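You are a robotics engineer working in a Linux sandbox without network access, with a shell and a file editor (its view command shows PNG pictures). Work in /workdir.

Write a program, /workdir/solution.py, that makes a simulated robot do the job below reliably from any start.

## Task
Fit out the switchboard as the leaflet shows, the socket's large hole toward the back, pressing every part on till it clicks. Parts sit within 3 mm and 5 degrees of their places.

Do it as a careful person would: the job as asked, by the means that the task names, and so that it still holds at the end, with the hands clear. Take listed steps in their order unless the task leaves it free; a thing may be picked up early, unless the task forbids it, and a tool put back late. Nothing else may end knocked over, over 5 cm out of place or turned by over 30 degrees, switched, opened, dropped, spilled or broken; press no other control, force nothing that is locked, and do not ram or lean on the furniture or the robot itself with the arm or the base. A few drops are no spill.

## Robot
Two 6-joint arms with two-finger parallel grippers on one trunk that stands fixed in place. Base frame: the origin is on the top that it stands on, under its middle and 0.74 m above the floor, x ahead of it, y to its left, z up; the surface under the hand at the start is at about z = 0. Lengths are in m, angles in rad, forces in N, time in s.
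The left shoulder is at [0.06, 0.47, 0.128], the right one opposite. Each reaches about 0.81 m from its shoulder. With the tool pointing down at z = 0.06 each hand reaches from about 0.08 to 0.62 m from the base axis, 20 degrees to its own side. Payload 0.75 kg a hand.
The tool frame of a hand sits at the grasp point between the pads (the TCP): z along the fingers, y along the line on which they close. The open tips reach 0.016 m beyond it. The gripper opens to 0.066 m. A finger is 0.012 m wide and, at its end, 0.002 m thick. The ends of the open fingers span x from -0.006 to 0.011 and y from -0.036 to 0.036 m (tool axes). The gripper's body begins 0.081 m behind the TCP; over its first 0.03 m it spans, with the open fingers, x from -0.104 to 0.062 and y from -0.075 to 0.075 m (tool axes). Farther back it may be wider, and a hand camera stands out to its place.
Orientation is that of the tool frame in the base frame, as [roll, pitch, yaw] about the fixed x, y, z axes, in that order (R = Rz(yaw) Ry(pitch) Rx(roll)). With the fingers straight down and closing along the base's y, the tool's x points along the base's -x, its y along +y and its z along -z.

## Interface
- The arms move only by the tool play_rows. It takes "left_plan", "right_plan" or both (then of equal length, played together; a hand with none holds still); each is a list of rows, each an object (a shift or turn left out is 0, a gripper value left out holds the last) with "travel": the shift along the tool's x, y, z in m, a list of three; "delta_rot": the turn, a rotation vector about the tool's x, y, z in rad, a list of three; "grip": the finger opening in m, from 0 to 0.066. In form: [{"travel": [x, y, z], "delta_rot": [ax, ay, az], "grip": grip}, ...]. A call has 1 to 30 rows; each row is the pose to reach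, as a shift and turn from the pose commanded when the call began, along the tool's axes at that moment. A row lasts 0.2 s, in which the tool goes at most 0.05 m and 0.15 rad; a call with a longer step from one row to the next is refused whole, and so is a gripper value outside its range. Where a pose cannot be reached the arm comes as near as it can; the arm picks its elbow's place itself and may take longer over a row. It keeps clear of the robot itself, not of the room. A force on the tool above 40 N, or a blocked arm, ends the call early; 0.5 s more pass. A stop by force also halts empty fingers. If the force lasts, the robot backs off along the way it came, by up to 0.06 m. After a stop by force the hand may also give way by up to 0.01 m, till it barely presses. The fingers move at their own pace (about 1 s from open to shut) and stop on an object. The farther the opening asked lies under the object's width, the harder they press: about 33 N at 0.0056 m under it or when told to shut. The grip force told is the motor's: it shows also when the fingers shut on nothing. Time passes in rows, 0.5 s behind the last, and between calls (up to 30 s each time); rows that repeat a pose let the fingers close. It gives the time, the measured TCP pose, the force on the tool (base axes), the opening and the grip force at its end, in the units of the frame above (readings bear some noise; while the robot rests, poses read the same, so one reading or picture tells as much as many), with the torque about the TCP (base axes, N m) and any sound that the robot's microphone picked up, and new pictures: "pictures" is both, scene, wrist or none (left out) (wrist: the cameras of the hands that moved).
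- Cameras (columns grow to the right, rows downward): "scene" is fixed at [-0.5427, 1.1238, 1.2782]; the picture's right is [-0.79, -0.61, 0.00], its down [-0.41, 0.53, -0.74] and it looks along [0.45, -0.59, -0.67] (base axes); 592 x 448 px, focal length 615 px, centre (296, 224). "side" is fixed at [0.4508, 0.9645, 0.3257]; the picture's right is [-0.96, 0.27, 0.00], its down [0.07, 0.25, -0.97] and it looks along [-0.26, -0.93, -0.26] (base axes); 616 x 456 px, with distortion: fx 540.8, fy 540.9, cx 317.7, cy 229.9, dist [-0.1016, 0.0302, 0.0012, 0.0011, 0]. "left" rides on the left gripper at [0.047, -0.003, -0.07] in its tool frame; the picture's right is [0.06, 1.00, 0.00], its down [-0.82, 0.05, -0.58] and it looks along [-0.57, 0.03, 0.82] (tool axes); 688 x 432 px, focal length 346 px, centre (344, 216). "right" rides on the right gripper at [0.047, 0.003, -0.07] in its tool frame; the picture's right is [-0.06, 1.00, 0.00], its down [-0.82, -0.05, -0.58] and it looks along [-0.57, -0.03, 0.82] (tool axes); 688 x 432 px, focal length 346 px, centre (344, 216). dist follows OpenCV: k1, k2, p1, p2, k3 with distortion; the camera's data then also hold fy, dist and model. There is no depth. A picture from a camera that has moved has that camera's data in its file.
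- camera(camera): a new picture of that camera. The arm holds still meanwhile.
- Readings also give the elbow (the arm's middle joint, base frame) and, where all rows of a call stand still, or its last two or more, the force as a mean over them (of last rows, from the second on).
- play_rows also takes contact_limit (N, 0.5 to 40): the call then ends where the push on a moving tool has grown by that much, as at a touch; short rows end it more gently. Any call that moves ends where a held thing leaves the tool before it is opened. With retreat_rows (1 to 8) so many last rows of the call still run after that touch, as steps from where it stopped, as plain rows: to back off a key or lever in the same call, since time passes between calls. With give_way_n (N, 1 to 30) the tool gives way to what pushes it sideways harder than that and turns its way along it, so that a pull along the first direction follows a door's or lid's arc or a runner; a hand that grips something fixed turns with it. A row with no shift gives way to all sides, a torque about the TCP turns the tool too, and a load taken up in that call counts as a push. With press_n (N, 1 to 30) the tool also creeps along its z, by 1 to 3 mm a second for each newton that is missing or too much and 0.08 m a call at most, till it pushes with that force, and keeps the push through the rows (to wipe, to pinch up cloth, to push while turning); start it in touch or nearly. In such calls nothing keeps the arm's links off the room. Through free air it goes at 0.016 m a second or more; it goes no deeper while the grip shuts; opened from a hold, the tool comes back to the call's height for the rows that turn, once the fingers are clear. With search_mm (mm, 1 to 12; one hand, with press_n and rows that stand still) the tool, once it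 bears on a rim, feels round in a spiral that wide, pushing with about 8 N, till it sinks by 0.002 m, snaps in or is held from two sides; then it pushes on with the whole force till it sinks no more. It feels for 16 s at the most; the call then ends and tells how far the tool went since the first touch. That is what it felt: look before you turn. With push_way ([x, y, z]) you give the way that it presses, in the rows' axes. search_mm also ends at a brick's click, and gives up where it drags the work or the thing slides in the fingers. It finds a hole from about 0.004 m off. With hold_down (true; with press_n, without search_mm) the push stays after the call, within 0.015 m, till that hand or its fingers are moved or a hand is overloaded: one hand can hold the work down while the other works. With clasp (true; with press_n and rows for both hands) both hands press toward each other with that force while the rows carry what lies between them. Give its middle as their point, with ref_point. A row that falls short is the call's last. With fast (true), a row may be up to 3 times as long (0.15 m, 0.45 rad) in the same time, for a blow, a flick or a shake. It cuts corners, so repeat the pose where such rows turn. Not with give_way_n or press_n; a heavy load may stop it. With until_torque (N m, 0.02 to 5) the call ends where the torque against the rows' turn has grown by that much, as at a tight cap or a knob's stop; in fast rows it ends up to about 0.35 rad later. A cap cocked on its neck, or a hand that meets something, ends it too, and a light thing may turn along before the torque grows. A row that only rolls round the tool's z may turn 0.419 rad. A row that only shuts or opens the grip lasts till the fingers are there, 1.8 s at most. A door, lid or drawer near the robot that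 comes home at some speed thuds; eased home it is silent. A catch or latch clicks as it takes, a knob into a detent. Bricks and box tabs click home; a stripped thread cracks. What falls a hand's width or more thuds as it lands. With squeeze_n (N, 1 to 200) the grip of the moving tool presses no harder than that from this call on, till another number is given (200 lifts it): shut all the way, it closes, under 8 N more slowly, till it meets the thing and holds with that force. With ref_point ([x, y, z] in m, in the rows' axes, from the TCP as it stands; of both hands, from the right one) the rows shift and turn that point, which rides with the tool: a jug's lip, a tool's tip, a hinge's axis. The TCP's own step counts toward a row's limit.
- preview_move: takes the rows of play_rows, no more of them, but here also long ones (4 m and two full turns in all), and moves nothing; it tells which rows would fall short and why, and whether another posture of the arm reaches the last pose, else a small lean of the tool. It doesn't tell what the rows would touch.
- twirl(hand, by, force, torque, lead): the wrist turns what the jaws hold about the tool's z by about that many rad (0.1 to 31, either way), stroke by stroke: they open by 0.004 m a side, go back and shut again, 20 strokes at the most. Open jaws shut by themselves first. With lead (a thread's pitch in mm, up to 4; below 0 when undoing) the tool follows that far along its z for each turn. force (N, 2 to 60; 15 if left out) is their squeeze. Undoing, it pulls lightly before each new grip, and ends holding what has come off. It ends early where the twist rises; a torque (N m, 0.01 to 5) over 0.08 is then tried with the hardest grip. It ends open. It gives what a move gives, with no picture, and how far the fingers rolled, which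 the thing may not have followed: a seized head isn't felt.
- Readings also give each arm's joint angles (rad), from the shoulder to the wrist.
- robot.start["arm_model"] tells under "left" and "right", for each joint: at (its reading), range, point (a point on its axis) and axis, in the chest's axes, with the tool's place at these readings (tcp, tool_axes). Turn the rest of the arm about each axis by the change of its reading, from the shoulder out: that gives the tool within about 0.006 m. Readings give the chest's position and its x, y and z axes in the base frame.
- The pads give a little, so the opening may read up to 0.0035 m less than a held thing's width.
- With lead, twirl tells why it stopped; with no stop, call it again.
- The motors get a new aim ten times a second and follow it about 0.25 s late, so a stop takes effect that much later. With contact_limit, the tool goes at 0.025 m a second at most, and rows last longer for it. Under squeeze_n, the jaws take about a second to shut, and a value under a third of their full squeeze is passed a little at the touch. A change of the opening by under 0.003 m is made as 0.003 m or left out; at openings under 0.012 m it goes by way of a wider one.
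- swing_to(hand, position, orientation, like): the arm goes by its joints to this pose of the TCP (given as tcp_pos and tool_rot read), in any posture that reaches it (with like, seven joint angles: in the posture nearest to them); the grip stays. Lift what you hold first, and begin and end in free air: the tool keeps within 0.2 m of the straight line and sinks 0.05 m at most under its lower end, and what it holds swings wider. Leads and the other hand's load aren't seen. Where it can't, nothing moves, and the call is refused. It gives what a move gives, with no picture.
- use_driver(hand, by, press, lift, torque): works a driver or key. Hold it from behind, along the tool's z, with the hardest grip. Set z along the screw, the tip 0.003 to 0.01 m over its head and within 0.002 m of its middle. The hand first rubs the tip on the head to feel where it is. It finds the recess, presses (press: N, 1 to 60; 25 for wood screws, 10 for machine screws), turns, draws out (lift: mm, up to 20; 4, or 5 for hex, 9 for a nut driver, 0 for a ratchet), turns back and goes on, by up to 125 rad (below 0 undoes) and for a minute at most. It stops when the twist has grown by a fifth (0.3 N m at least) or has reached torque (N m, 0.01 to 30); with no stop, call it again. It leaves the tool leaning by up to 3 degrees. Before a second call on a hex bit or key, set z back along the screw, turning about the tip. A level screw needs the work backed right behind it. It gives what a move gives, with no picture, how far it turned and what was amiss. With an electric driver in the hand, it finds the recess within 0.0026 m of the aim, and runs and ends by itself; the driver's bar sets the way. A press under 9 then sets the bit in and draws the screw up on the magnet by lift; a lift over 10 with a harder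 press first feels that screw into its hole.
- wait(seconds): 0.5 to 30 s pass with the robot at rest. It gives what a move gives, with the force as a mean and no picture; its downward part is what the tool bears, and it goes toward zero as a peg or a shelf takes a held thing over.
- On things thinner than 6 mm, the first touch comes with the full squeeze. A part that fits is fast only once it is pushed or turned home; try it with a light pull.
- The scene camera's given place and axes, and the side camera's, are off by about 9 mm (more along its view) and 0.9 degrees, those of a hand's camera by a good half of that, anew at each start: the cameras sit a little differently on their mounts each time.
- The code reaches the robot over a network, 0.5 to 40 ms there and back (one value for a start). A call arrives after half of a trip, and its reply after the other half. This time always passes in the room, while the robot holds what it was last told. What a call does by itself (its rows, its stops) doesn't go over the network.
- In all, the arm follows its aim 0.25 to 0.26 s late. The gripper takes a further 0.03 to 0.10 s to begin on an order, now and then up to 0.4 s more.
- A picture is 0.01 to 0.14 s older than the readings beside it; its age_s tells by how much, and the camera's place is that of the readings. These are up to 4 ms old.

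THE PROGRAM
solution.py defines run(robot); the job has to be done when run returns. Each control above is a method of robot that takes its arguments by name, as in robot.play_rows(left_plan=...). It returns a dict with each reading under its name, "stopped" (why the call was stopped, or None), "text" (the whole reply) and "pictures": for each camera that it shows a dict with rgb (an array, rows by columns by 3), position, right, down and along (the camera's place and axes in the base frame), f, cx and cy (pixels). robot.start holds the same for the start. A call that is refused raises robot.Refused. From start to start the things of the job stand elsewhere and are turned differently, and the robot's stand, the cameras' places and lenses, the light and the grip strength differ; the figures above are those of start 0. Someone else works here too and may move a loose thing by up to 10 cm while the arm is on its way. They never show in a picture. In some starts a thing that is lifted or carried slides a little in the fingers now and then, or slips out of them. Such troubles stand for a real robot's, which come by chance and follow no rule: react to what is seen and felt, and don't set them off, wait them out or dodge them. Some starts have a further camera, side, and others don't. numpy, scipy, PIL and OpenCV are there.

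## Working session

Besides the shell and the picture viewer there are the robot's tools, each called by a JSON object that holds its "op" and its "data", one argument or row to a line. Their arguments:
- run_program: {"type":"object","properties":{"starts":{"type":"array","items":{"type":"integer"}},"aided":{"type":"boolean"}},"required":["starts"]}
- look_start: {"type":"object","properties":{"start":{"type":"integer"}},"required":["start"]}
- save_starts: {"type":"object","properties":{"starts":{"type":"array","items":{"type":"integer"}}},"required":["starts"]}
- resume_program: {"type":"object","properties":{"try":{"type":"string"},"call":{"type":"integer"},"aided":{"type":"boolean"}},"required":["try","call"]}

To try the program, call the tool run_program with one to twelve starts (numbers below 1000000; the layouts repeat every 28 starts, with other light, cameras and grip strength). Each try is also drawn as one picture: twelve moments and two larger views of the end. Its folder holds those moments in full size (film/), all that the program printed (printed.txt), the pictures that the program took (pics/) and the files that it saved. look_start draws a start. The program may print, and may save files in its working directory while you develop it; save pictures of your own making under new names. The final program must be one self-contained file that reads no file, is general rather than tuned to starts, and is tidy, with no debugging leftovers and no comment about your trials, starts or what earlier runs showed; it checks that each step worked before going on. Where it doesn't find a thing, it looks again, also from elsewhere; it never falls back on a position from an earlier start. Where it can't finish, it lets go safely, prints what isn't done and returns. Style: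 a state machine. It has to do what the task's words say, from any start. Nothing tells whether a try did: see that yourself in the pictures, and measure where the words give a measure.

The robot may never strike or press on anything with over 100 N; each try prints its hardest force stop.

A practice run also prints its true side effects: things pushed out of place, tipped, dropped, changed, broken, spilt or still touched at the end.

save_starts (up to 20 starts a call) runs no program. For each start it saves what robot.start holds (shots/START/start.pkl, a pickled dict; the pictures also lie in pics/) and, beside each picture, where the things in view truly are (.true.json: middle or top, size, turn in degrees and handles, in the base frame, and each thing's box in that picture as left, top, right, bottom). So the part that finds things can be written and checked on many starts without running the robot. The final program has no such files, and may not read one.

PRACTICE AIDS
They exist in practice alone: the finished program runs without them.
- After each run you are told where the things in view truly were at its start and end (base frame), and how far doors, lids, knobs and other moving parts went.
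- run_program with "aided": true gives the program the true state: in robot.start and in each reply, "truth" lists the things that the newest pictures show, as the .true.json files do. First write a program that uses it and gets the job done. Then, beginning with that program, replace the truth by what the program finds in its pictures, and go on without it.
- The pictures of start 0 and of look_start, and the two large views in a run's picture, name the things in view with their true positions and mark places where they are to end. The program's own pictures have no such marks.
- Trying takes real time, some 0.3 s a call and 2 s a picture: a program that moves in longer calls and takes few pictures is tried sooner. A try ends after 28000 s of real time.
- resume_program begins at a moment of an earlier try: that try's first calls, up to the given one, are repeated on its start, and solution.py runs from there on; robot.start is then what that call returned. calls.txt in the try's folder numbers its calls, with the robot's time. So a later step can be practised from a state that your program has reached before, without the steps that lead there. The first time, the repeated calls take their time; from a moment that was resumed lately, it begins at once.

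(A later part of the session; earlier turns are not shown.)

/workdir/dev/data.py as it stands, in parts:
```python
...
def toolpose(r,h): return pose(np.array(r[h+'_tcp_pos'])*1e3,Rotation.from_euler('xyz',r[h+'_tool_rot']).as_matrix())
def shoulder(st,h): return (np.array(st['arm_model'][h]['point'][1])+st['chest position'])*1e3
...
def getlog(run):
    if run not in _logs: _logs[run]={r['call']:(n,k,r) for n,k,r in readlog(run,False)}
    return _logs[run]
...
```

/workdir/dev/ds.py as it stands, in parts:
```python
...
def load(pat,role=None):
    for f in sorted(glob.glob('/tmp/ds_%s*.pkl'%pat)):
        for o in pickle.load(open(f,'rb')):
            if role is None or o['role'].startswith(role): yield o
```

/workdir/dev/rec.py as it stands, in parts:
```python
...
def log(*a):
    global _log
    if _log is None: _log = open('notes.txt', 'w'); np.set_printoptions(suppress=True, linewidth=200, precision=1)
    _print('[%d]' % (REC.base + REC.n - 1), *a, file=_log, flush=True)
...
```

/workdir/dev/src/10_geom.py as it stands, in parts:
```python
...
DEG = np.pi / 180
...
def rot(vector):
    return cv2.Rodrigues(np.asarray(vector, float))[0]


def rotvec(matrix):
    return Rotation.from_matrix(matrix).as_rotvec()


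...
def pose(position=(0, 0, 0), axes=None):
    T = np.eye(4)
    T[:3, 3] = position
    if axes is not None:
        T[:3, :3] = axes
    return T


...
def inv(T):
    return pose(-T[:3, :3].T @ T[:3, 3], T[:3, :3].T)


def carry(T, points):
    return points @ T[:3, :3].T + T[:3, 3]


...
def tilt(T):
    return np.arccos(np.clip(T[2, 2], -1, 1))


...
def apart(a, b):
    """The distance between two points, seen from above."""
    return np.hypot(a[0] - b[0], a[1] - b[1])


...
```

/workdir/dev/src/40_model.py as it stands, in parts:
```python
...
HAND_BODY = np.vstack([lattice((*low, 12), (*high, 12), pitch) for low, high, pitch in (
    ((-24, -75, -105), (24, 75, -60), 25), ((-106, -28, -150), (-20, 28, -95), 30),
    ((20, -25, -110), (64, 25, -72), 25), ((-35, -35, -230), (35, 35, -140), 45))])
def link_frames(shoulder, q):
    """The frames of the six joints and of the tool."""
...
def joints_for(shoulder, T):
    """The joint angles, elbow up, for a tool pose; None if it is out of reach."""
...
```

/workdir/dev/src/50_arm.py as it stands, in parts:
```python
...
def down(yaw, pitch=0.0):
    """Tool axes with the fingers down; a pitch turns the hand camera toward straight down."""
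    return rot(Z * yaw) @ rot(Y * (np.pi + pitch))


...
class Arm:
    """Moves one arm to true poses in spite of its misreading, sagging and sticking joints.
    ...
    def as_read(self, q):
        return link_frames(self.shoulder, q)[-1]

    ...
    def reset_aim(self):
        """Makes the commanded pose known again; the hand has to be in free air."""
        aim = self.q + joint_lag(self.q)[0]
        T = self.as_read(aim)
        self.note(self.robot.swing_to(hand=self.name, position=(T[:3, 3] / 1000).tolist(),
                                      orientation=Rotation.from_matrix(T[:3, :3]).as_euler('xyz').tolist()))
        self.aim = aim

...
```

```bash
cd /workdir/dev; cat src/60_bench.py src/70_plan.py; cat rec.py build.py sm.py ds.py
```

```text
# ---------------------------------------------------------------- the table and what is on it

CELL = 5
MAP = np.dstack([*np.mgrid[0:621:CELL, -620:621:CELL], np.full((125, 249), 3)])   # points on the table
GROUND_HEIGHTS = (0, 6)   # of the table, and of the boards on it
SHEET = Shape().block(rect(100, 420, 50), 0, 282, 'white')   # the leaflet's stand, from the middle of its foot
SHEET_LEAN = turn(Y * 20 * DEG)
BREADTH = 600             # the hands stay within this of the robot's middle


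class Obstacles:
    """Tells how near the hand comes to shapes at their poses, to the table and to the robot's own body."""

    def __init__(self, things, pillars):
        blocks = [(T @ pose((low + high) / 2), (high - low) / 2) for shape, T in things for low, high in shape.bounds]
        self.poses, self.halves = (np.array(column) for column in zip(*blocks))
        self.spans = (abs(self.poses[:, :3, :3]) * self.halves[:, None]).sum(2)
        self.pillars = pillars

    def distances(self, points):
        """From each point to the nearest thing; beyond 40 mm it is not told exactly."""
        middles = self.poses[:, :3, 3]
        near = ((middles - self.spans < points.max(0) + 40) & (middles + self.spans > points.min(0) - 40)).all(1)
        local = (points - middles[near, None]) @ self.poses[near, :3, :3]
        x, y, z = points.T
        return np.min([(abs(local) - self.halves[near, None]).max(2).min(0, initial=40), BREADTH - abs(y),
                       *(np.maximum(np.hypot(x - a, y - b) - radius, z - top) for a, b, radius, top in self.pillars)], 0)

    def clearance(self, tool, points):
        """The least distance that the points (in the tool frame) keep beyond their margins."""
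        world, margins = carry(tool, points[:, :3]), points[:, 3]
        return (np.minimum(self.distances(world), world[:, 2] + 4 - margins / 3) - margins).min()


class Bench:
    """What is known of the box, the loose parts, the leaflet and the bare ground between them."""

    def __init__(self, shoulders):
        self.pillars = [(0, 0, 35, 500)] + [(x, y, 88, 170) for x, y, _ in shoulders]
        self.box = pose((270, 0, BOX_HEIGHT), rot(-Z * np.pi / 2))   # where the search for it begins
        self.sheet = pose((390, 0, 0)) @ SHEET_LEAN                  # kept clear of until it is seen
        self.done = []
        self.loose = []
        self.fallen = set()   # kinds that may lie in any way
        self.ground = np.full((2, *MAP.shape[:2]), np.nan)

    @property
    def board(self):
        return board(tuple(self.done))

    @property
    def level_box(self):
        return pose((*self.box[:2, 3], BOX_HEIGHT), rot(Z * heading(self.box)))

    @property
    def missing(self):
        return [kind for step, (kind, _) in enumerate(LEAFLET) if step not in self.done]

    @property
    def ways(self):
        return ways_to_lie(self.missing, self.fallen)

    def obstacles(self, parts=True, but=None):
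        loose = [(SHAPES[part.kind], part.T) for part in self.loose if parts and part is not but]
        return Obstacles([(self.board, self.level_box), (SHEET, self.sheet)] + loose, self.pillars)

    def map_ground(self, view):
        points = MAP.reshape(-1, 3)
        pixels = view.pixels(points)
        seen = view.sees(pixels) & (np.linalg.norm(points - view.camera[:3, 3], axis=1) < 480)
        columns, rows = pixels[seen].round().astype(int).T
        new, known = view.likeness[:2, rows, columns], self.ground.reshape(2, -1)
        known[:, seen] = np.where(np.isnan(known[:, seen]), new, (known[:, seen] + new) / 2)

    def find_sheet(self):
        """Finds the leaflet as the long straight-edged patch that hides the table behind the box."""
        bare, best = np.nan_to_num(self.ground.sum(0) - 0.5).astype(np.float32), 0.1
        around = np.dstack(np.mgrid[-260:261:CELL, -260:261:CELL])
        for yaw in np.arange(-24, 25, 2) * DEG:
            x, y = (around @ rot(Z * yaw)[:2, :2]).transpose(2, 0, 1)
            weights = ((abs(x) < 40) & (abs(y) < 240)) * np.where((x > 0) & (abs(y) < 210), -1, 1)
            scores = cv2.filter2D(bare, -1, (weights / abs(weights).sum()).astype(np.float32),
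                                  borderType=cv2.BORDER_CONSTANT) * (MAP[..., 0] > 330)
            if scores.max() > best:
                best, (x, y, _) = scores.max(), MAP.reshape(-1, 3)[scores.argmax()]
                self.sheet = pose((x, y, 0), rot(Z * yaw)) @ SHEET_LEAN
        log('   sheet', self.sheet[:2, 3], heading(self.sheet) / DEG, best)  # dev

    def masked(self, view):
        """The view with the box, the leaflet and the robot's feet left out."""
        view.cover_shape(self.board, self.level_box)
        view.cover(carry(self.sheet, raised(rect(1, 430), 0, 150)))
        for x, y, radius, _ in self.pillars:
            view.cover(raised(disc(2 * radius + 20, x, y), 0, 10))
            view.cover(raised(disc(radius + 35, x, y), 0, 120))
        return view

    def take_stock(self, views, centre=None, radius=np.inf):
        """Brings the list of loose parts up to date, as far as the views show the table round a point."""
        fixed = self.obstacles(parts=False)

        def within(point):
            on_table = 20 < point[0] < 540 and fixed.distances(raised(point[None], 10))[0] > 3
            return on_table and (centre is None or apart(point, centre) < radius)

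        def gone(part):
            pieces = SHAPES[part.kind].bounds
            for view in views:
                pixels = view.pixels(carry(part.T, np.vstack([lattice(*piece, 8) for piece in pieces])))
                columns, rows = pixels[view.sees(pixels)].round().astype(int).T
                if len(rows) > 0.6 * len(pixels) and view.ground[rows, columns].mean() > 0.7:
                    return True
            return False

        found = [part for view in views for part in find_parts(view, self.ways, within)]
        self.loose = distinct(found + [part for part in self.loose if not gone(part)])

    def free_places(self, but):
        """Points on flat, bare ground, each with how far that reaches round it; the roomiest first."""
        points = MAP.reshape(-1, 3) * (1, 1, 3)
        clear = (self.obstacles(but=but).distances(points) > 3).reshape(MAP.shape[:2])
        bare = [ndimage.median_filter(np.nan_to_num(ground), 3) > 0.55 for ground in self.ground]
        rooms = np.array([ndimage.distance_transform_edt(np.pad(one & clear, 1))[1:-1, 1:-1] * CELL for one in bare])
        room = rooms.max(0) * (MAP[..., 0] > 90) * (MAP[..., 0] < 390) * (abs(MAP[..., 1]) < 420)
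        for x, y, _, _ in self.pillars[1:]:
            room *= np.hypot(MAP[..., 0] - x, MAP[..., 1] - y) > 240
        places = []
        while room.max() >= 35 and len(places) < 14:
            at = np.unravel_index(room.argmax(), room.shape)
            places.append((np.array([*MAP[at][:2], GROUND_HEIGHTS[rooms[:, at[0], at[1]].argmax()]]), room[at]))
            room[np.linalg.norm(MAP - MAP[at], axis=2) < 65] = 0
        return places


# ---------------------------------------------------------------- choosing grips

@dataclass
class Grasp:
    T: np.ndarray     # the tool in the part's frame
    width: float
    cost: float       # how poor a hold it is
    seating: float    # and how poor for seating the part


def face_piece(kind):
    """The lowest and highest corner of the piece that a part is held by."""
    return SHAPES[kind].bounds[0 if kind in ('knob', 'frame') else 1]


def seating_cost(kind, T, grace=0.0):
    """A part is seated with the fingers at its ends and the hand nearly straight over it."""
    lean = np.arccos(np.clip(-T[2, 2], -1, 1))
    return (lean / (12 * DEG)) ** 2 if lean < 27 * DEG + grace and (kind == 'knob' or abs(T[1, 1]) > 0.9) else np.inf


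@cache
def grasps_for(kind):
    """The grips on a part's face piece, from all sides; in need, also from face to back."""
    shape = SHAPES[kind]
    level, grasps = face_piece(kind)[1][2] / 2, []
    if kind == 'knob':
        ways = [(pose(Z * level, rot(Z * spin * DEG)), shape.size[1], 0) for spin in range(0, 180, 30)]
    else:
        ways = [(pose(Z * level), shape.size[1], 0)]
    if kind not in ('knob', 'frame'):
        ways += [(pose(Z * level, rot(Z * np.pi / 2)), shape.size[0], 3),
                 (pose(shape.middle, rot(X * np.pi / 2)), shape.size[2], 6)]
    for (centre, width, cost), flip, pitch in itertools.product(ways, (0, np.pi), np.arange(-180, 180, 7.5) * DEG):
        depth = 0.4 * level - 3 * abs(np.sin(pitch)) if abs(pitch) < 27 * DEG and not cost else 4.0
        T = centre @ pose(axes=down(flip, pitch)) @ pose((-2.2, 0, depth - TIP))
        grasps.append(Grasp(T, width, cost, seating_cost(kind, T)))
    return grasps


def clamped(hold, grasp):
    """A part's pose in the tool frame once the fingers have centred and squared it."""
    ideal = inv(grasp.T)
    miss = gap(ideal, hold)
    return moved(ideal, miss[:3] * (1, 0, 1), miss[3:] * (0, 1, 0))


def turns_alike(kind):
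    """The turns about its face's normal after which a part looks the same."""
    return np.arange(0, 360, {'socket': 360, 'knob': 15}.get(kind, 180)) * DEG


class Planner:
    """Finds the cheapest series of moves that takes a part to its seat. Where one move can't do it,
    the part is set down on the way: to stand it up, to turn it, or for the other hand."""

    EXTRA_MOVE = 12

    def __init__(self, bench, arms, part, step, shunned):
        self.bench, self.arms, self.part, self.shunned = bench, arms, part, shunned
        self.grasps = grasps_for(part.kind)
        self.pointing = np.array([grasp.T[:3, 2] for grasp in self.grasps])
        self.obstacles = bench.obstacles(but=part)
        self.seats = [spun(bench.level_box @ LEAFLET[step][1], angle) for angle in turns_alike(part.kind)]

    def cost(self, arm, T, grasp):
        """What it costs to have the hand at a part that stands at T."""
        tool = T @ grasp.T
        if -tool[2, 2] < np.cos(56 * DEG) or apart(T[:, 3], arm.shoulder) > 740:
            return np.inf
        room = min(arm.room_at(tool), arm.room_at(moved(tool, Z * 45)) + 0.02)
        clear = self.obstacles.clearance(tool, hand_points(grasp.width + 6)) if room > 0.03 else -np.inf
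        if clear < -1.5:
            return np.inf
        failures = sum(name == arm.name and np.linalg.norm(gap(tool, other) * (1, 1, 1, 100, 100, 100)) < 30
                       for name, other in self.shunned)
        return (np.arccos(min(-tool[2, 2], 1)) / (30 * DEG)) ** 2 + 0.3 / room + 5 * np.exp(-clear / 3) + 5 * failures

    def costs(self, T):
        costs = np.full((len(self.arms), len(self.grasps)), np.inf)
        for k in np.flatnonzero(self.pointing @ T[2, :3] < -0.5):
            costs[:, k] = [self.cost(arm, T, self.grasps[k]) + self.grasps[k].cost for arm in self.arms]
        return costs

    def seating(self, arm, grasp):
        """The cost of seating the part out of this grip, and the way round to do it."""
        if np.isinf(grasp.seating):
            return np.inf, None
        return min(((self.cost(arm, T, grasp) + grasp.seating, T) for T in self.seats), key=lambda way: way[0])

    @cached_property
    def finishing(self):
        return np.array([[self.seating(arm, grasp)[0] for grasp in self.grasps] for arm in self.arms])

    @cached_property
    def stages(self):
        """Poses to set the part down in, the costs of all grips there, and the cost from there to the end."""
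        kind = self.part.kind
        shape, rests = SHAPES[kind], [np.eye(3)]
        if tilt(self.part.T) > 45 * DEG and kind != 'frame':
            rests.append(rot(Y * (90 if kind in ('knob', 'carrier') else 84) * DEG))
        poses = []
        for (place, room), rest in itertools.product(self.bench.free_places(self.part), rests):
            for yaw in range(0, 30 if kind == 'knob' and rest[2, 2] > 0.9 else 360, 30):
                R = rot(Z * yaw * DEG) @ rest
                if room > np.linalg.norm(shape.size[:2]) / 2 * (0.7 if kind == 'frame' else 1) + 8:
                    poses.append(pose(place - np.r_[R[:2] @ shape.middle, (shape.corners @ R[2]).min()], R))
        costs = np.array([self.costs(T) for T in poses]).reshape(-1, *self.finishing.shape)
        onward = self.finishing
        for _ in range(3):
            rest = (costs + onward).min((1, 2), initial=np.inf) + self.EXTRA_MOVE
            onward = np.minimum(self.finishing, (costs + rest[:, None, None]).min(0, initial=np.inf))
        return poses, onward, rest

    def first_grip(self):
        """The arm and the grasp to begin with."""
        here = self.costs(self.part.T)
        total = here + self.finishing
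        if total.min() > self.EXTRA_MOVE + 6:
            total = here + self.stages[1]
        if np.isinf(total.min()):
            raise Trouble(f'no grip on the {self.part.kind} leads to its place')
        arm, grasp = np.unravel_index(total.argmin(), total.shape)
        log('   plan cost %.1f (here %.1f, direct %.1f)' % (total.min(), here[arm, grasp], (here + self.finishing).min()))  # dev
        return self.arms[arm], self.grasps[grasp]

    def destination(self, arm, grasp, may_seat=True):
        """Where to take the part that is held like this, and whether that is its seat."""
        cost, seat = self.seating(arm, grasp) if may_seat else (np.inf, None)
        if cost > self.EXTRA_MOVE + 3:
            poses, _, rest = self.stages
            totals = [self.cost(arm, T, grasp) + min(onward, 1000) for T, onward in zip(poses, rest)]
            if min(totals, default=np.inf) < cost:
                return poses[np.argmin(totals)], False
        if np.isinf(cost):
            raise Trouble(f'there is no place to take the {self.part.kind} to')
        return seat, True




# ---- development only ----
import pickle, time, traceback, os, copy
UNITS = np.array([1, 1, 1, 57.3, 57.3, 57.3])
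NAMES={'red main switch':'main','white switch module':'switch','green bell push':'bell','orange neon indicator':'neon','black fuse base':'base','grey fan regulator':'regulator','three pin socket module':'socket','black regulator knob':'knob','china fuse carrier':'carrier','gold cover frame':'frame'}
RESUME = None
STOP_AT = lambda f, s: time.time() - T0 > 1900
class Recorder:
    def __init__(s, robot):
        s._r = robot; s.start = robot.start; s.Refused = robot.Refused; s.last = robot.start; s.seen = robot.start.get('truth', [])
        s._f = open('log.pkl', 'wb'); s.n = 0; s.base = 0; s.put('start', {}, robot.start)
    def put(s, name, k, r):
        r = dict(r)
        if 'pictures' in r: r['pictures'] = {c: {**p, 'rgb': cv2.imencode('.png', p['rgb'])[1]} for c, p in r['pictures'].items() if c in ('left', 'right')}
        r['wall'] = time.time(); r['call'] = s.base + s.n; pickle.dump((name, k, r), s._f); s._f.flush(); s.n += 1
    def __getattr__(s, name):
        def call(**k):
            r = getattr(s._r, name)(**k)
            if name != 'preview_move': s.put(name, k, r); s.last = r
            if r.get('truth'): s.seen = r['truth']
            return r
        return call
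_log = None
def log(*a):
    global _log
    if _log is None: _log = open('notes.txt', 'w'); np.set_printoptions(suppress=True, linewidth=200, precision=1)
    _print('[%d]' % (REC.base + REC.n - 1), *a, file=_log, flush=True)
_print = print
def truth(part):
    c = [t for t in REC.seen if t['name'] in NAMES]
    if not c: return ''
    t = min(c, key=lambda t: np.linalg.norm(np.array(t['centre']) * 1e3 - part.middle))
    return '| true %s %s t%d y%d' % (NAMES[t['name']], np.array(t['centre']) * 1e3 - part.middle, t['tilt'], t['yaw'])
T0 = time.time()
def checkpoint(f, state):
    log('==', state.name, f.step, LEAFLET[f.step][0], f.arm.name, 't=%.0f wall=%.0f' % (REC.last.get('t', 0), time.time() - T0))
    os.makedirs('states', exist_ok=True)
    d = {k: v for k, v in vars(f).items() if k not in ('robot', 'arms', 'arm', 'bench', 'part', 'planner', 'grasp')}
    pickle.dump(dict(state=state.name, f=d, arms=[{k: v for k, v in vars(a).items() if k != 'robot'} for a in f.arms], arm=f.arms.index(f.arm),
        bench={k: v for k, v in vars(f.bench).items() if k != 'loose'}, loose=[vars(p) for p in f.bench.loose], part=f.part and vars(f.part),
        index=f.bench.loose.index(f.part) if f.part in f.bench.loose else None, grasp=f.grasp and vars(f.grasp)), open('states/%d_%s.pkl' % (REC.base + REC.n - 1, state.name), 'wb'))
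    if STOP_AT and STOP_AT(f, state): raise KeyboardInterrupt
def restore(robot, path):
    d = pickle.load(open(path, 'rb')); f = Fitter.__new__(Fitter); f.robot = robot; vars(f).update(d['f']); f.arms = []
    for v in d['arms']: a = Arm.__new__(Arm); vars(a).update(v); a.robot = robot; f.arms.append(a)
    f.arm = f.arms[d['arm']]; f.bench = Bench([a.shoulder for a in f.arms]); vars(f.bench).update(d['bench']); f.bench.loose = [Sighting(**v) for v in d['loose']]
    f.part = f.bench.loose[d['index']] if d['index'] is not None else d['part'] and Sighting(**d['part']); f.grasp = d['grasp'] and Grasp(**d['grasp'])
    f.planner = f.part and Planner(f.bench, f.arms, f.part, f.step, f.shunned)
    return f, State[d['state']]
def run(robot):
    global REC
    REC = Recorder(robot)
    try:
        if RESUME:
            REC.base = int(os.path.basename(RESUME).split('_')[0]); f, state = restore(REC, RESUME); resumed(f, state)
        else: main(REC)
    except KeyboardInterrupt: pass
    except Exception:
        log(traceback.format_exc()); print(traceback.format_exc()[-600:])
def resumed(f, state): f.run(state)
def moves(*a):
    with open('moves.pkl', 'ab') as f: pickle.dump((REC.base + REC.n - 1, *a), f)
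import sys,glob
s=''.join(open(f).read() for f in sorted(glob.glob('/workdir/dev/src/*.py')))
if len(sys.argv)>1: s=s.replace('def run(robot)','def main(robot)')+open('/workdir/dev/rec.py').read()+''.join(open('/workdir/dev/'+f).read() for f in sys.argv[1:] if f!='dev')
else: s=''.join(l for l in s.splitlines(True) if not l.rstrip().endswith('# dev')).rstrip()+'\n'
compile(s,'solution.py','exec')
open('/workdir/solution.py','w').write(s)
import sys,re,glob
# per step: calls, pecks, presses, set-downs, troubles
for d in sorted(glob.glob('/workdir/runs/%s*'%sys.argv[1])):
    out=[];cur=None;S={}
    for l in open(d+'/notes.txt'):
        m=re.match(r'\[(\d+)\] == (\w+) (\d+) (\w+)',l)
        if m:
            cur=S.setdefault((int(m[3]),m[4]),{});cur[m[2]]=cur.get(m[2],0)+1;last=m[2]
            w=re.search(r'wall=(\d+)',l)[1]
    print(d[14:],last,w,' '.join('%s:%s'%(k[1][:3],''.join(c+str(v[n]) for c,n,lo in(('i','INSERT',1),('p','PRESS',1),('d','SET_DOWN',0),('T','TAMP',0),('R','RECOVER',0),('S','SURVEY',k[0]==0)) if v.get(n,0)>lo)) for k,v in S.items()))
from data import *
import re
def build(runs):
    out=[]
    for run in runs:
        d=rundir(run);st=None;role=None
        for line in open(d+'/notes.txt'):
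            m=re.match(r'\[(\d+)\]\s+(\S+) ?(\S*)',line)
            if not m: continue
            c,w,w2=int(m[1]),m[2],m[3]
            if w=='==': st=w2;continue
            if w not in('examine','second','hold','seated','close'): continue
            if w=='close' and out and out[-1]['call']==c and out[-1]['run']==run: continue
            w='examine' if w=='close' else w
            v=getview(run,c);fs=sorted((int(os.path.basename(f).split('_')[0]),os.path.getmtime(f),f) for f in glob.glob(d+'/states/*.pkl'))
            s=pickle.load(open([f for n,_,f in fs if n<c][-1],'rb'));later=[f for n,_,f in fs if n>=c]
            if not later or s['part'] is None: continue
            s2=pickle.load(open(later[0],'rb'))
            out.append(dict(run=run,call=c,role=w if w!='hold' else 'hold_'+st,png=getlog(run)[c][2]['pictures'][v.arm.name]['rgb'],pic={k:getlog(run)[c][2]['pictures'][v.arm.name][k] for k in('f','cx','cy')},
              camera=v.camera,cast=v.cast,tool=v.arm.tool,opening=v.arm.opening,truth=[t for t in v.truth or [] if t['name'] in NAMES or 'box' in t['name']],s=s,s2=s2,hand=v.arm.name))
        _logs.clear()
    return out
from data import _logs
def V(o):
    v=View(dict(rgb=cv2.imdecode(o['png'],1),**o['pic']),o['camera'],o['cast']);cover_fingers(v,o['tool'],o['opening']);return v
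def bench_of(s):
    b=Bench([a['shoulder'] for a in s['arms']]);vars(b).update(s['bench']);b.loose=[Sighting(**p) for p in s['loose']];return b
def true_of(o,point):
    c=[t for t in o['truth'] if t['name'] in NAMES]
    if not c: return None
    t=min(c,key=lambda t:np.linalg.norm(np.array(t['centre'])*1e3-point));return dict(t,kind=NAMES[t['name']],c=np.array(t['centre'])*1e3)
def load(pat,role=None):
    for f in sorted(glob.glob('/tmp/ds_%s*.pkl'%pat)):
        for o in pickle.load(open(f,'rb')):
            if role is None or o['role'].startswith(role): yield o
```

```bash
cd /workdir; cat dev/data.py; for s in 21 12 8; do echo == $s; grep -A3 "STOP" runs/019_start$s/notes.txt | cut -c1-330 | head -24; done; ls /tmp/ds_* | head -30
```

```text
from lib import *
def campose(p): return pose(np.array(p['position'])*1e3,Rotation.from_matrix(np.array([p['right'],p['down'],p['along']]).T).as_matrix())
def toolpose(r,h): return pose(np.array(r[h+'_tcp_pos'])*1e3,Rotation.from_euler('xyz',r[h+'_tool_rot']).as_matrix())
def shoulder(st,h): return (np.array(st['arm_model'][h]['point'][1])+st['chest position'])*1e3
def boxtruth(st):
    b=[t for t in st['truth'] if t['name']=='switchboard box'][0]
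    return pose(np.array(b['centre'])*1e3+(0,0,19),rot([0,0,np.radians(b['yaw'])]))
def views(sel=None):
    CAL=pickle.load(open('/tmp/cal.pkl','rb'));cur=None
    for (f,h),(sh,M,cast,e,S) in CAL.items():
        if f!=cur: log=pickle.load(open(f,'rb'));cur=f
        st=log[0][2];W=boxtruth(st);G=np.eye(4)
        if S:
            B=true_tool(sh,S[0][0],e)@S[0][1];a=np.arctan2(*(W[:3,3]-sh)[1::-1])-np.arctan2(*(B[:3,3]-sh)[1::-1])
            e=e.copy();e[0]-=a
        for i,(n,k,r) in enumerate(log):
            if h not in r.get('pictures',{}) or i==0 or r[h+'_opening']<.06 or ('21' in f and i>54) or (sel and not sel(f,h,i)): continue
            tool=true_tool(sh,joints_for(sh,toolpose(r,h)),e);v=View(r['pictures'][h],tool@M,cast);cover_fingers(v,tool,r[h+'_opening']*1e3)
            v.tag=f'{f[12:-8]}{h[0]}{i}';v.truth=[t for t in r.get('truth',[]) if t['name'] in NAMES];v.box=W;v.tool=tool;v.cal=bool(S)
            yield v
def mkview(o):
    v=View(dict(rgb=o['rgb'],f=345.9,cx=344,cy=216),o['cam'],o['cast']);v.blind=o['blind'].astype(np.uint8);return v
def crop(v,S,T,txt='',n=250):
    u=v.pixels(carry(T,S.corners));c=(u.min(0)+u.max(0))/2;k=n/(np.ptp(u,axis=0).max()*1.2)
    M=np.array([[k,0,n/2-k*c[0]],[0,k,n/2-k*c[1]]]);im=cv2.warpAffine((255*(v.rgb[:,:,::-1]/255)**.75).astype(np.uint8),M,(n,n),flags=cv2.INTER_CUBIC)
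    P=edge_spots(S,T,v,4/k)[0]
    for q in v.pixels(P)@M[:,:2].T+M[:,2]: cv2.circle(im,tuple(q.round().astype(int)),0,(255,0,255),-1)
    cv2.putText(im,txt,(2,12),0,.42,(0,255,255));return im
def rundir(r): return sorted(glob.glob('/workdir/runs/%s*'%r),key=len)[0]
def readlog(f,pics=True):
    out=[]
    with open(f if f.endswith('.pkl') else rundir(f)+'/log.pkl','rb') as h:
        while True:
            try: n,k,r=pickle.load(h)
            except (EOFError,pickle.UnpicklingError): return out
            if pics:
                for p in r.get('pictures',{}).values(): p['rgb']=cv2.imdecode(p['rgb'],1)
            out.append((n,k,r))

def state(run,call):
    """The latest checkpoint at or before a call."""
    d=rundir(run);fs=sorted(glob.glob(d+'/states/*.pkl'),key=lambda f:(int(os.path.basename(f).split('_')[0]),os.path.getmtime(f)))
    return pickle.load(open([f for f in fs if int(os.path.basename(f).split('_')[0])<=call][-1],'rb'))
_logs={}
def getlog(run):
    if run not in _logs: _logs[run]={r['call']:(n,k,r) for n,k,r in readlog(run,False)}
    return _logs[run]
def reading(run,call):
    L=getlog(run)
    while 'left_tcp_pos' not in L[call][2]: call-=1
    return L[call][2]
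def getview(run,call,after=True):
    n,k,r=getlog(run)[call];h=k['camera'];s=state(run,call);a=Arm.__new__(Arm);vars(a).update(s['arms'][h=='right']);a.note(reading(run,call))
    p=dict(r['pictures'][h]);p['rgb']=cv2.imdecode(p['rgb'],1);a.picture=lambda:p;v=a.view();v.arm=a;v.s=s;v.truth=r.get('truth');return v
== 21
[455]    STOP None t: 692.4
left_tcp_pos: [0.3272, 0.4336, 0.2371]
left_tool_rot: [3.133, -0.042, 3.129]
left_wrist_force: [0.8, -0.3, -0.9]
--
[468]    STOP None t: 721.5
left_tcp_pos: [0.3272, 0.4336, 0.2371]
left_tool_rot: [3.133, -0.042, 3.129]
left_wrist_force: [1.3, -0.8, 0.3]
--
[479]    STOP None t: 748.9
left_tcp_pos: [0.3272, 0.4336, 0.2371]
left_tool_rot: [3.133, -0.042, 3.129]
left_wrist_force: [0.4, -0.4, -0.5]
--
[486]    STOP None t: 762.9
left_tcp_pos: [0.3272, 0.4336, 0.2371]
left_tool_rot: [3.133, -0.042, 3.129]
left_wrist_force: [0.2, 0.2, 0.4]
--
[495]    STOP None t: 779.1
left_tcp_pos: [0.3272, 0.4336, 0.2371]
left_tool_rot: [3.133, -0.042, 3.129]
left_wrist_force: [0.1, -0.4, -0.7]
== 12
[226]    STOP None t: 406.8
left_tcp_pos: [0.3351, 0.4211, 0.2378]
left_tool_rot: [-3.093, -0.016, -3.095]
left_wrist_force: [2.0, -0.2, 0.1]
--
[239]    STOP None t: 434.0
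left_tcp_pos: [0.3346, 0.4207, 0.2387]
left_tool_rot: [-3.091, -0.014, -3.095]
left_wrist_force: [-0.3, 0.2, -0.5]
--
[256]    STOP None t: 479.0
left_tcp_pos: [0.3343, 0.4205, 0.2392]
left_tool_rot: [-3.091, -0.012, -3.096]
left_wrist_force: [-0.5, 0.1, 0.1]
--
[265]    STOP None t: 496.3
left_tcp_pos: [0.3341, 0.4204, 0.239]
left_tool_rot: [-3.091, -0.012, -3.096]
left_wrist_force: [-0.5, -0.5, 0.3]
--
[280]    STOP None t: 532.1
left_tcp_pos: [0.334, 0.4204, 0.239]
left_tool_rot: [-3.091, -0.012, -3.094]
left_wrist_force: [-0.3, 0.3, 0.5]
== 8
[268]    STOP stopped in row 6 (left hand): the held thing left the tool; the commanded pose is now the measured one t: 487.6
left_tcp_pos: [0.2524, 0.2631, 0.0896]
left_tool_rot: [-3.121, 0.005, 1.538]
left_wrist_force: [-1.1, 0.6, 1.2]
--
[318]    STOP stopped in row 4 (left hand): the held thing left the tool; the commanded pose is now the measured one t: 578.5
left_tcp_pos: [0.2556, 0.3571, 0.0991]
left_tool_rot: [3.023, -0.459, 2.428]
left_wrist_force: [1.2, -1.0, -0.6]
/tmp/ds_019_start1.pkl
/tmp/ds_019_start10.pkl
/tmp/ds_019_start11.pkl
/tmp/ds_019_start12.pkl
/tmp/ds_019_start13.pkl
/tmp/ds_019_start15.pkl
/tmp/ds_019_start21.pkl
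/tmp/ds_019_start4.pkl
/tmp/ds_019_start5.pkl
/tmp/ds_019_start6.pkl
/tmp/ds_019_start8.pkl
/tmp/ds_019_start9.pkl
```

```bash
cd /workdir/dev; cat > t2.py <<'E'
from data import *
for run,calls in (('019_start21',(455,468,479,486,495)),('019_start12',(226,239,256,265,280))):
    L=getlog(run)
    for c in calls:
        n,k,r=L[c]
        t=[l for l in r['text'].split('\n') if 'reach' in l]
        print(run,c,len(k['right_plan']),t, r['right_joint angles'], r['right_tcp_pos'])
E
python3 t2.py; sed -n '/^\[44[0-9]\]/,/^\[47[0-9]\]/p' ../runs/019_start21/notes.txt | grep '^\[' | cut -c1-200 | head -40; grep '^\[2[1-4][0-9]\]' ../runs/019_start12/notes.txt | cut -c1-200 | head -40
```

```text
019_start21 455 16 ["right hand out of reach, approached as far as the arm can: row 15 (row 15: the arm would meet the robot's body; short by 0.021 m and 0.052 rad)"] [0.937, -0.148, 0.0, 2.396, -0.25, 1.459, -0.374] [0.1856, -0.3818, 0.0819]
019_start21 468 3 ["right hand out of reach, approached as far as the arm can: row 1 (row 1: the arm would meet the robot's body; short by 0.011 m and 0.017 rad)"] [0.243, -0.298, 0.0, 2.484, 0.171, 1.347, 0.297] [0.1874, -0.404, 0.077]
019_start21 479 8 ["right hand out of reach, approached as far as the arm can: row 7 (row 7: the arm would meet the robot's body; short by 0.021 m and 0.052 rad)"] [0.941, -0.148, 0.0, 2.391, -0.253, 1.466, -0.368] [0.1859, -0.3815, 0.083]
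019_start21 486 7 ["right hand out of reach, approached as far as the arm can: row 6 (row 6: the arm would meet the robot's body; short by 0.001 m and 0.07 rad)"] [0.267, -0.3, 0.0, 2.48, 0.159, 1.342, 0.281] [0.1886, -0.4031, 0.0774]
019_start21 495 3 ["right hand out of reach, approached as far as the arm can: row 2 (row 2: the arm would meet the robot's body; short by 0.012 m and 0.0 rad)"] [0.157, 0.049, 0.0, 2.346, 0.229, 1.525, 0.201] [0.1926, -0.4033, 0.0659]
019_start12 226 3 ["right hand out of reach, approached as far as the arm can: row 2 (row 2: the arm would meet the robot's body; short by 0.005 m and 0.0 rad)"] [0.047, -0.403, 0.0, 2.566, 0.169, 1.208, 0.55] [0.2008, -0.4319, 0.0678]
019_start12 239 4 ["right hand out of reach, approached as far as the arm can: row 1 (row 1: the arm would meet the robot's body; short by 0.005 m and 0.0 rad)"] [0.052, -0.368, 0.0, 2.59, 0.169, 1.147, 0.536] [0.2008, -0.432, 0.0549]
019_start12 256 5 ["right hand out of reach, approached as far as the arm can: row 1 (row 1: the arm would meet the robot's body; short by 0.005 m and 0.017 rad)"] [0.047, -0.375, 0.0, 2.59, 0.169, 1.152, 0.541] [0.201, -0.4323, 0.0564]
019_start12 265 3 ["right hand out of reach, approached as far as the arm can: row 1 (row 1: the arm would meet the robot's body; short by 0.004 m and 0.0 rad)"] [-0.112, -0.103, 0.0, 2.412, 0.265, 1.456, 0.333] [0.203, -0.4338, 0.0735]
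019_start12 280 5 ["right hand out of reach, approached as far as the arm can: row 1 (row 1: the arm would meet the robot's body; short by 0.005 m and 0.017 rad)"] [0.045, -0.367, 0.0, 2.587, 0.169, 1.152, 0.545] [0.2016, -0.4326, 0.0557]
[440]    push 4 [ 0.5  0.1  2.7  0.  -0.1  0.1] [-0.7  0.3 15.5]
[441]    push 4 [ 0.4  0.   2.5  0.1 -0.2  0.2] [ 1.7  1.2 15.1]
[442]    push 8 [ 0.4  0.   2.4  0.1 -0.2  0.2] [ 0.  -0.2 15.6]
[443]    heard snap
[443]    push 12 [ 0.1 -0.2 -1.5  0.1 -0.2  0.2] [ 1.5  1.8 17.5]
[447] == VERIFY 3 switch right t=673 wall=1301
[449]    box [0.1 0.1 0.6 0.5 0.  0.1] 0.92
[449]    seated [ 0.1 -0.  -0.   0.   0.  -0.1] 0.99 | true switch [-7.9  4.4 -0.2] t0 y90
[449] == CHOOSE 3 switch right t=0 wall=1303
[449] == INSPECT 4 regulator right t=0 wall=1303
[452]    examine regulator t6 188475 0.87; regulator t0 243921 0.94;
[452]    close regulator [ 185.6 -407.7   17.9] tilt 0 share 0.86 met 0.94 | true regulator [-4.6  2.7  0.1] t0 y-97
[454]    square 0.890 0.753 view 3 heading 83 | true regulator [-4.6  2.7  0.1] t0 y-97
[454]    plan cost 19.8 (here 2.8, direct inf)
[454] == PICK 4 regulator right t=0 wall=1322
[455]    STOP None t: 692.4
[455] TROUBLE the right arm was stopped
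[455] == RECOVER 4 regulator right t=692 wall=1328
[457] == CHOOSE 4 regulator right t=695 wall=1332
[457] == INSPECT 4 regulator right t=695 wall=1332
[459]    examine switch t0 45266 0.69; regulator t51 47450 0.47; regulator t5 206364 0.91; regulator t0 249930 0.94;
[459]    close regulator [ 185.7 -407.6   18.3] tilt 0 share 0.87 met 0.94 | true regulator [-4.7  2.6 -0.3] t0 y-97
[461]    square 0.875 0.762 view 3 heading 83 | true regulator [-4.7  2.6 -0.3] t0 y-97
[464]    square 0.713 0.610 view 68 heading 83 | true regulator [-4.7  2.6 -0.3] t0 y-97
[464]    plan cost 23.8 (here 4.8, direct inf)
[464] == PICK 4 regulator right t=0 wall=1351
[467]    second look [ 0.2 -0.4 -0.6 -0.2  0.2 -0. ] 0.92
[468]    STOP None t: 721.5
[468] TROUBLE the right arm was stopped
[468] == RECOVER 4 regulator right t=722 wall=1363
[470] == CHOOSE 4 regulator right t=724 wall=1367
[211]    box [-0.3 -0.   0.1  0.1 -0.1 -0. ] 0.88
[211]    seated [ 0.2  2.2 -0.7 -0.2  0.3  0.1] 0.85 | true switch [-5.4 -4.7  0.1] t0 y-90
[211] == CHOOSE 3 switch right t=0 wall=665
[211] == INSPECT 4 regulator right t=0 wall=665
[214]    examine socket t0 63319 0.57;
[214]    close socket [430.2 585.8  16.4] tilt 0 share 0.77 met 0.57 | true switch [-177.2 -302.8    3.6] t0 y-90
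[214] TROUBLE from near by, that is the socket
[214] == RECOVER 4 regulator left t=0 wall=688
[216] == CHOOSE 4 regulator left t=380 wall=695
[216] == INSPECT 4 regulator left t=380 wall=695
[219]    examine switch t12 49481 0.72; regulator t0 204580 0.76; regulator t9 242374 0.97;
[219]    close regulator [ 206.  -419.9   20.6] tilt 9 share 0.89 met 0.97 | true regulator [-8.  -4.1  0.4] t8 y-32
[222]    square 0.754 0.557 view 63 heading 149 | true regulator [-8.  -4.1  0.4] t8 y-32
[222]    plan cost 8.8 (here 2.2, direct 8.8)
[222] == PICK 4 regulator right t=0 wall=724
[225]    second look [ 0.1 -0.1  0.1 -0.5 -0.8  0. ] 0.98
[226]    STOP None t: 406.8
[226] TROUBLE the right arm was stopped
[226] == RECOVER 4 regulator right t=407 wall=737
[228] == CHOOSE 4 regulator right t=410 wall=741
[228] == INSPECT 4 regulator right t=410 wall=741
[230]    examine switch t10 35956 0.62; switch t0 37593 0.64; regulator t0 191038 0.77; regulator t9 223983 0.97;
[230]    close regulator [ 205.8 -420.1   20.7] tilt 9 share 0.83 met 0.97 | true regulator [-7.8 -3.9  0.3] t8 y-32
[233]    square 0.766 0.563 view 63 heading 149 | true regulator [-7.8 -3.9  0.3] t8 y-32
[233]    plan cost 13.7 (here 7.1, direct 13.7)
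[233] == PICK 4 regulator right t=0 wall=760
[236]    second look [ 0.4 -0.1 -0.2 -0.8 -0.7 -0. ] 0.98
[239]    STOP None t: 434.0
[239] TROUBLE the right arm was stopped
[239] == RECOVER 4 regulator right t=434 wall=774
[241] == CHOOSE 4 regulator right t=437 wall=778
[241] == INSPECT 4 regulator right t=437 wall=778
[243]    examine switch t0 42242 0.66; regulator t56 46005 0.45; regulator t54 48663 0.47; regulator t0 204560 0.76; regulator t8 237914 0.95;
[243]    close regulator [ 205.6 -420.4   21.2] tilt 8 share 0.90 met 0.95 | true regulator [-7.6 -3.6 -0.2] t8 y-32
[246]    square 0.612 0.556 view 65 heading 149 | true regulator [-7.6 -3.6 -0.2] t8 y-32
```

```bash
cd /workdir/dev; grep -E '^\[(2[5-9][0-9]|3[0-4][0-9])\]' ../runs/019_start8/notes.txt | cut -c1-220 | head -90
```

```text
[250]    push 12 [ 0.5  0.2  0.8  0.2  0.1 -0. ] [-3.3 -3.1 14. ]
[251]    heard snap
[251]    push 16 [ 0.2 -0.1 -0.1  0.2  0.2  0. ] [-0.5 -0.8 17.4]
[255] == VERIFY 4 regulator right t=463 wall=815
[257]    box [-0.  -0.2  0.2 -0.3  0.2 -0. ] 0.91
[257]    seated [ 0.1  0.1 -0.1  0.3 -0.8 -0.2] 0.94 | true regulator [-0.6  0.4  0.5] t0 y-90
[257] == CHOOSE 4 regulator right t=0 wall=818
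[257] == INSPECT 5 socket right t=0 wall=818
[261]    examine socket t6 144772 0.73; socket t0 308184 0.99;
[261]    close socket [255.2 266.2  19.8] tilt 0 share 0.87 met 0.99 | true socket [-2.2  0.8 -0.8] t0 y-90
[261]    plan cost 3.0 (here 0.6, direct 3.0)
[261] == PICK 5 socket left t=0 wall=836
[263]    second look [-0.2 -0.5 -0.3  0.1  0.   0. ] 0.94
[266]    at grasp [ 0.4  0.4 -0.7  0.3 -0.2 -0.2] 59.0
[267]    width 43.7 45.0
[268]    STOP stopped in row 6 (left hand): the held thing left the tool; the commanded pose is now the measured one t: 487.6
[268] TROUBLE the left arm was stopped
[268] == RECOVER 5 socket left t=488 wall=850
[270]    LOST at [255.5 262.6  90.5]
[270] == SEARCH 5 socket left t=490 wall=853
[277]    loose frame(373,-391 t4 0.71) frame(355,294 t1 0.48) socket(258,264 t3 0.87) switch(350,149 t4 0.85) bell(253,-187 t0 0.78) switch(227,400 t85 0.64) switch(379,-253 t81 0.64) knob(255,-368 t5 0.72) carrier(255,1
[277] == CHOOSE 5 socket left t=0 wall=878
[277] == INSPECT 5 socket left t=0 wall=878
[279]    examine socket t6 145890 0.71; socket t0 309172 0.99;
[279]    close socket [257.4 263.9  19.9] tilt 0 share 0.87 met 0.99 | true socket [-2.4  1.1 -0.9] t0 y-90
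[279]    plan cost 4.6 (here 1.9, direct 4.6)
[279] == PICK 5 socket left t=0 wall=894
[281]    second look [-0.1 -0.1 -0.4 -0.5  0.1 -0. ] 0.95
[284]    at grasp [-0.4 -0.1 -0.3 -0.1  0.1  0.2] 59.0
[285]    width 43.7 45.0
[286] == CARRY 5 socket left t=527 wall=915
[287]    hold [ 0.8 -0.1 -0.4 -0.  -0.3 -0.1] 0.84 | true socket [-2.3  0.5 -0.5] t0 y-89
[287] == ALIGN 5 socket left t=0 wall=917
[289]    hold [ 0.  -0.1 -0.1 -0.  -0.1 -0. ] 0.70 | true socket [-0.3  1.2 -0.6] t1 y-90
[289]    box [-0.5 -0.5  0.8 -0.   0.  -0.2] 0.84
[289] == INSERT 5 socket left t=0 wall=927
[291]    hold [-0.  -0.   0.1 -0.   0.1 -0.1] 0.72 | true socket [-0.2  0.6  0.2] t0 y-90
[291]    box [-0.3 -0.   0.6 -0.1 -0.2  0. ] 0.89
[294]    peck [0. 0.] [ 0.3 -0.2  8.9] from [ 0.1  0.5 17.3  0.1 -0.1  0.1] [ 1.5 -0.9  2.1]
[294] == PRESS 5 socket left t=539 wall=941
[295]    push 0 [-0.1 -0.5  3.6  0.3  0.2  0.2] [ 1.1 -0.3  2.1]
[296]    push 0 [-0.1 -0.7  1.   0.2  0.2  0. ] [-0.2  0.1  9.7]
[297]    push 0 [-0.1 -0.7  1.   0.2  0.2  0. ] [0.8 0.8 9.4]
[298]    push 4 [-0.2 -0.6  0.8 -0.  -0.  -0. ] [-1.   3.9 11.3]
[299]    push 8 [-0.2 -0.6  0.8 -0.1 -0.1 -0. ] [-0.5  0.2 15.5]
[300]    heard snap
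[300]    push 12 [ 0.1 -0.3 -0.2  0.   0.  -0. ] [ 0.9 -1.2 15.8]
[304] == VERIFY 5 socket left t=549 wall=963
[306]    box [ 0.2  0.2  0.7 -0.3  0.1  0.1] 0.85
[306]    seated [-0.2 -0.  -0.7 -0.7  0.4  0.2] 0.86 | true socket [-0.5  0.6 -0. ] t0 y-90
[306] == CHOOSE 5 socket left t=0 wall=967
[306] == INSPECT 6 switch left t=0 wall=967
[309]    examine switch t8 12463 0.74; switch t20 11814 0.53; bell t81 56727 0.86; bell t85 45505 0.71; switch t77 78730 0.90;
[309]    close switch [227.1 398.1  19. ] tilt 77 share 0.64 met 0.90 | true switch [-4.1 -1.1 -2. ] t82 y135
[309]    plan cost 19.7 (here 1.8, direct inf)
[309] == PICK 6 switch left t=0 wall=988
[311]    second look [-0.3 -2.4 -1.5 -2.5  4.5 -2. ] 0.93
[314]    at grasp [-0.7  0.9 -0.5  0.2  0.1  0.3] 59.0
[315]    width 44.8 45.0
[316] == CARRY 6 switch left t=576 wall=1011
[317]    hold [-0.3 -0.2  0.7 -0.   1.5  0.5] 0.71 | true switch [-2.9  0.5  0.1] t82 y136
[317] == SET_DOWN 6 switch left t=0 wall=1012
[318]    STOP stopped in row 4 (left hand): the held thing left the tool; the commanded pose is now the measured one t: 578.5
[318] TROUBLE the left arm was stopped
[318] == RECOVER 6 switch left t=578 wall=1016
[320]    LOST at [259.9 357.3 100.1]
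[320] == SEARCH 6 switch left t=581 wall=1019
[327]    loose frame(373,-391 t4 0.71) frame(355,294 t1 0.48) switch(350,149 t4 0.85) bell(253,-187 t0 0.78) switch(379,-253 t81 0.64) switch(248,371 t85 0.58) knob(255,-368 t5 0.72) carrier(255,149 t7 0.61)
[327] == CHOOSE 6 switch left t=0 wall=1037
[327] == INSPECT 6 switch left t=0 wall=1037
[329]    examine switch t147 18369 0.62; switch t85 73729 0.89; bell t86 41833 0.73; switch t85 74219 0.88; bell t85 50189 0.74;
[329]    close switch [250.4 373.2  17.3] tilt 85 share 0.65 met 0.88 | true switch [-2.4 -0.2 -0.3] t84 y140
[329]    plan cost 20.4 (here 1.6, direct inf)
[329] == PICK 6 switch left t=0 wall=1053
[331]    second look [ 0.3 -0.7 -0.8 -2.3 -2.5 -0. ] 0.95
[334]    at grasp [-0.1  0.8 -0.4 -0.1  0.   0.1] 59.0
[335]    width 43.7 45.0
[336] == CARRY 6 switch left t=618 wall=1073
[337]    hold [-0.1 -0.3  0.6  0.   0.2 -0.2] 0.97 | true switch [-3.   0.1  1.3] t83 y141
[337] == SET_DOWN 6 switch left t=0 wall=1074
[340]    hold [ 0.1 -0.  -1.2  0.1 -1.7 -0.2] 0.99 | true switch [ 1.3  3.2 -2.8] t2 y150
[342]    put down [ 0.6 -3.1  3.  -0.4 -0.3 -0.2] [0.8 5.5 9.1]
[346] == INSPECT 6 switch left t=636 wall=1103
[349]    examine carrier t20 19602 0.64; carrier t39 16773 0.57; bell t0 35644 0.82; switch t0 93256 0.99; switch t13 78412 0.95;
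[349]    close switch [121.9  83.7  14.8] tilt 0 share 0.82 met 0.99 | true switch [ 0.1  2.3 -0.8] t0 y150
[349]    plan cost 3.0 (here 0.4, direct 3.0)
[349] == PICK 6 switch left t=0 wall=1115
```

```bash
cd /workdir/dev; cat > t2.py <<'E'
from data import *
for run,calls in (('019_start21',(455,468,479,486,495)),('019_start12',(226,239,256,265,280))):
    L=getlog(run);st=L[0][2];sh=shoulder(st,'right')
    for c in calls:
        n,k,r=L[c];T=toolpose(r,'right');q=joints_for(sh,T)
        P=carry(T,HAND_BODY[:,:3]);d=np.hypot(*(P-sh)[:,:2].T);i=d.argmin()
        fr=link_frames(sh,q)
        print(run,c,q.round(2),'r tcp %.0f'%apart(T[:,3],sh),'tilt %.0f'%(180-tilt(T)/DEG),'nearest %.0f z %.0f'%(d[i],P[i,2]),HAND_BODY[i,:3],'cam',(carry(T,np.array([47,0,-70.]))-sh).round(), 'wrist',(fr[4][:3,3]-sh).round())
print(sh)
E
python3 t2.py; grep -l preview *.py; python3 - <<'E'
import pickle
st=pickle.load(open('/workdir/shots/0/start.pkl','rb'))
print(st.keys())
E
```

```text
019_start21 455 [-0.94 -0.15  2.4   0.25  1.46  0.37] r tcp 154 tilt 35 nearest 127 z 146 [ 24.  75. -60.] cam [127.  89.  38.] wrist [147. 200. 118.]
019_start21 468 [-0.24 -0.3   2.49 -0.17  1.34 -0.3 ] r tcp 144 tilt 24 nearest 104 z 168 [ 64. -25. -72.] cam [113.  66.  32.] wrist [207.  51. 132.]
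019_start21 479 [-0.94 -0.15  2.39  0.25  1.47  0.37] r tcp 154 tilt 35 nearest 128 z 147 [ 24.  75. -60.] cam [127.  90.  39.] wrist [147. 202. 118.]
019_start21 486 [-0.27 -0.3   2.48 -0.16  1.34 -0.28] r tcp 145 tilt 23 nearest 105 z 168 [ 64. -25. -72.] cam [113.  67.  32.] wrist [207.  56. 133.]
019_start21 495 [-0.16  0.05  2.35 -0.23  1.53 -0.2 ] r tcp 149 tilt 46 nearest 142 z 162 [ 64. -25. -72.] cam [150.  63.  20.] wrist [275.  43.  76.]
019_start12 226 [-0.05 -0.41  2.57 -0.17  1.21 -0.55] r tcp 146 tilt 16 nearest 96 z 132 [ 24. -75. -60.] cam [119.  53.  20.] wrist [186.   9. 132.]
019_start12 239 [-0.05 -0.37  2.59 -0.17  1.15 -0.54] r tcp 146 tilt 15 nearest 96 z 119 [ 24. -75. -60.] cam [118.  53.   7.] wrist [186.  10. 120.]
019_start12 256 [-0.05 -0.38  2.59 -0.17  1.15 -0.54] r tcp 146 tilt 15 nearest 96 z 121 [ 24. -75. -60.] cam [118.  53.   8.] wrist [185.   9. 121.]
019_start12 265 [ 0.11 -0.1   2.41 -0.26  1.46 -0.33] r tcp 147 tilt 38 nearest 124 z 136 [ 24. -75. -60.] cam [149.  34.  30.] wrist [249. -28. 103.]
019_start12 280 [-0.05 -0.37  2.59 -0.17  1.15 -0.55] r tcp 146 tilt 16 nearest 97 z 120 [ 24. -75. -60.] cam [120.  53.   8.] wrist [187.   9. 120.]
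[  60.1 -470.2  128. ]
rec.py
x5.py
dict_keys(['stopped', 'text', 't', 'left_tcp_pos', 'left_tool_rot', 'left_wrist_force', 'left_moment', 'left_opening', 'left_gripper_force', 'left_joint angles', 'left_elbow', 'right_tcp_pos', 'right_tool_rot', 'right_wrist_force', 'right_moment', 'right_opening', 'right_gripper_force', 'right_joint angles', 'right_elbow', 'chest position', 'chest axes', 'pictures', 'arm_model'])
```

View /workdir/start0/pics/000_scene.png

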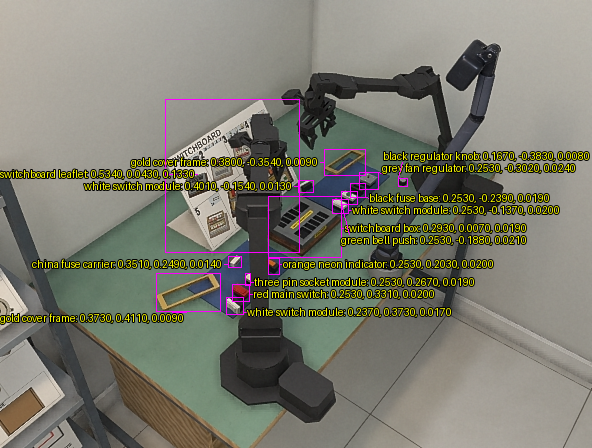

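```bash
cd /workdir/dev; cat > x6.py <<'E'
def main(robot):
    arm=Arm(robot,'right');out=[]
    arm.reset_aim()
    T0=arm.as_read(arm.aim);rnd=np.random.default_rng(int(abs(robot.start['right_tcp_pos'][2])*1e6))
    for n in range(260):
        b=rnd.uniform(-20,100)*DEG;z=rnd.choice([rnd.uniform(15,90),rnd.uniform(15,220)]);yaw=rnd.uniform(-170,170)*DEG
        lean=rnd.uniform(0,56)*DEG*rnd.choice([1,.4]);ld=rnd.uniform(-np.pi,np.pi);g=rnd.choice([66,56,45,30])
        R=rot(np.array([np.cos(ld),np.sin(ld),0])*lean)@down(b+yaw)
        Ts=[pose((arm.shoulder[0]+r*np.cos(b),arm.shoulder[1]+r*np.sin(b),z),R) for r in np.arange(260,115,-5)]
        qs=[joints_for(arm.shoulder,T) for T in Ts]
        if any(q is None or abs(q[3])>1.9 or not .3<q[4]<2.18 or abs(q[5])>3 for q in qs[:18]): continue
        rows=[{'travel':((inv(T0)@T)[:3,3]/1000).tolist(),'delta_rot':rotvec((inv(T0)@T)[:3,:3]).tolist(),'grip':g/1000} for T in Ts]
        try: r=robot.preview_move(right_plan=rows)
        except robot.Refused as e: log(e);continue
        out.append((Ts,g,r['text']))
    pickle.dump((arm.shoulder,out),open('prev.pkl','wb'))
E
python3 build.py x6.py
```

```text
(no output)
```

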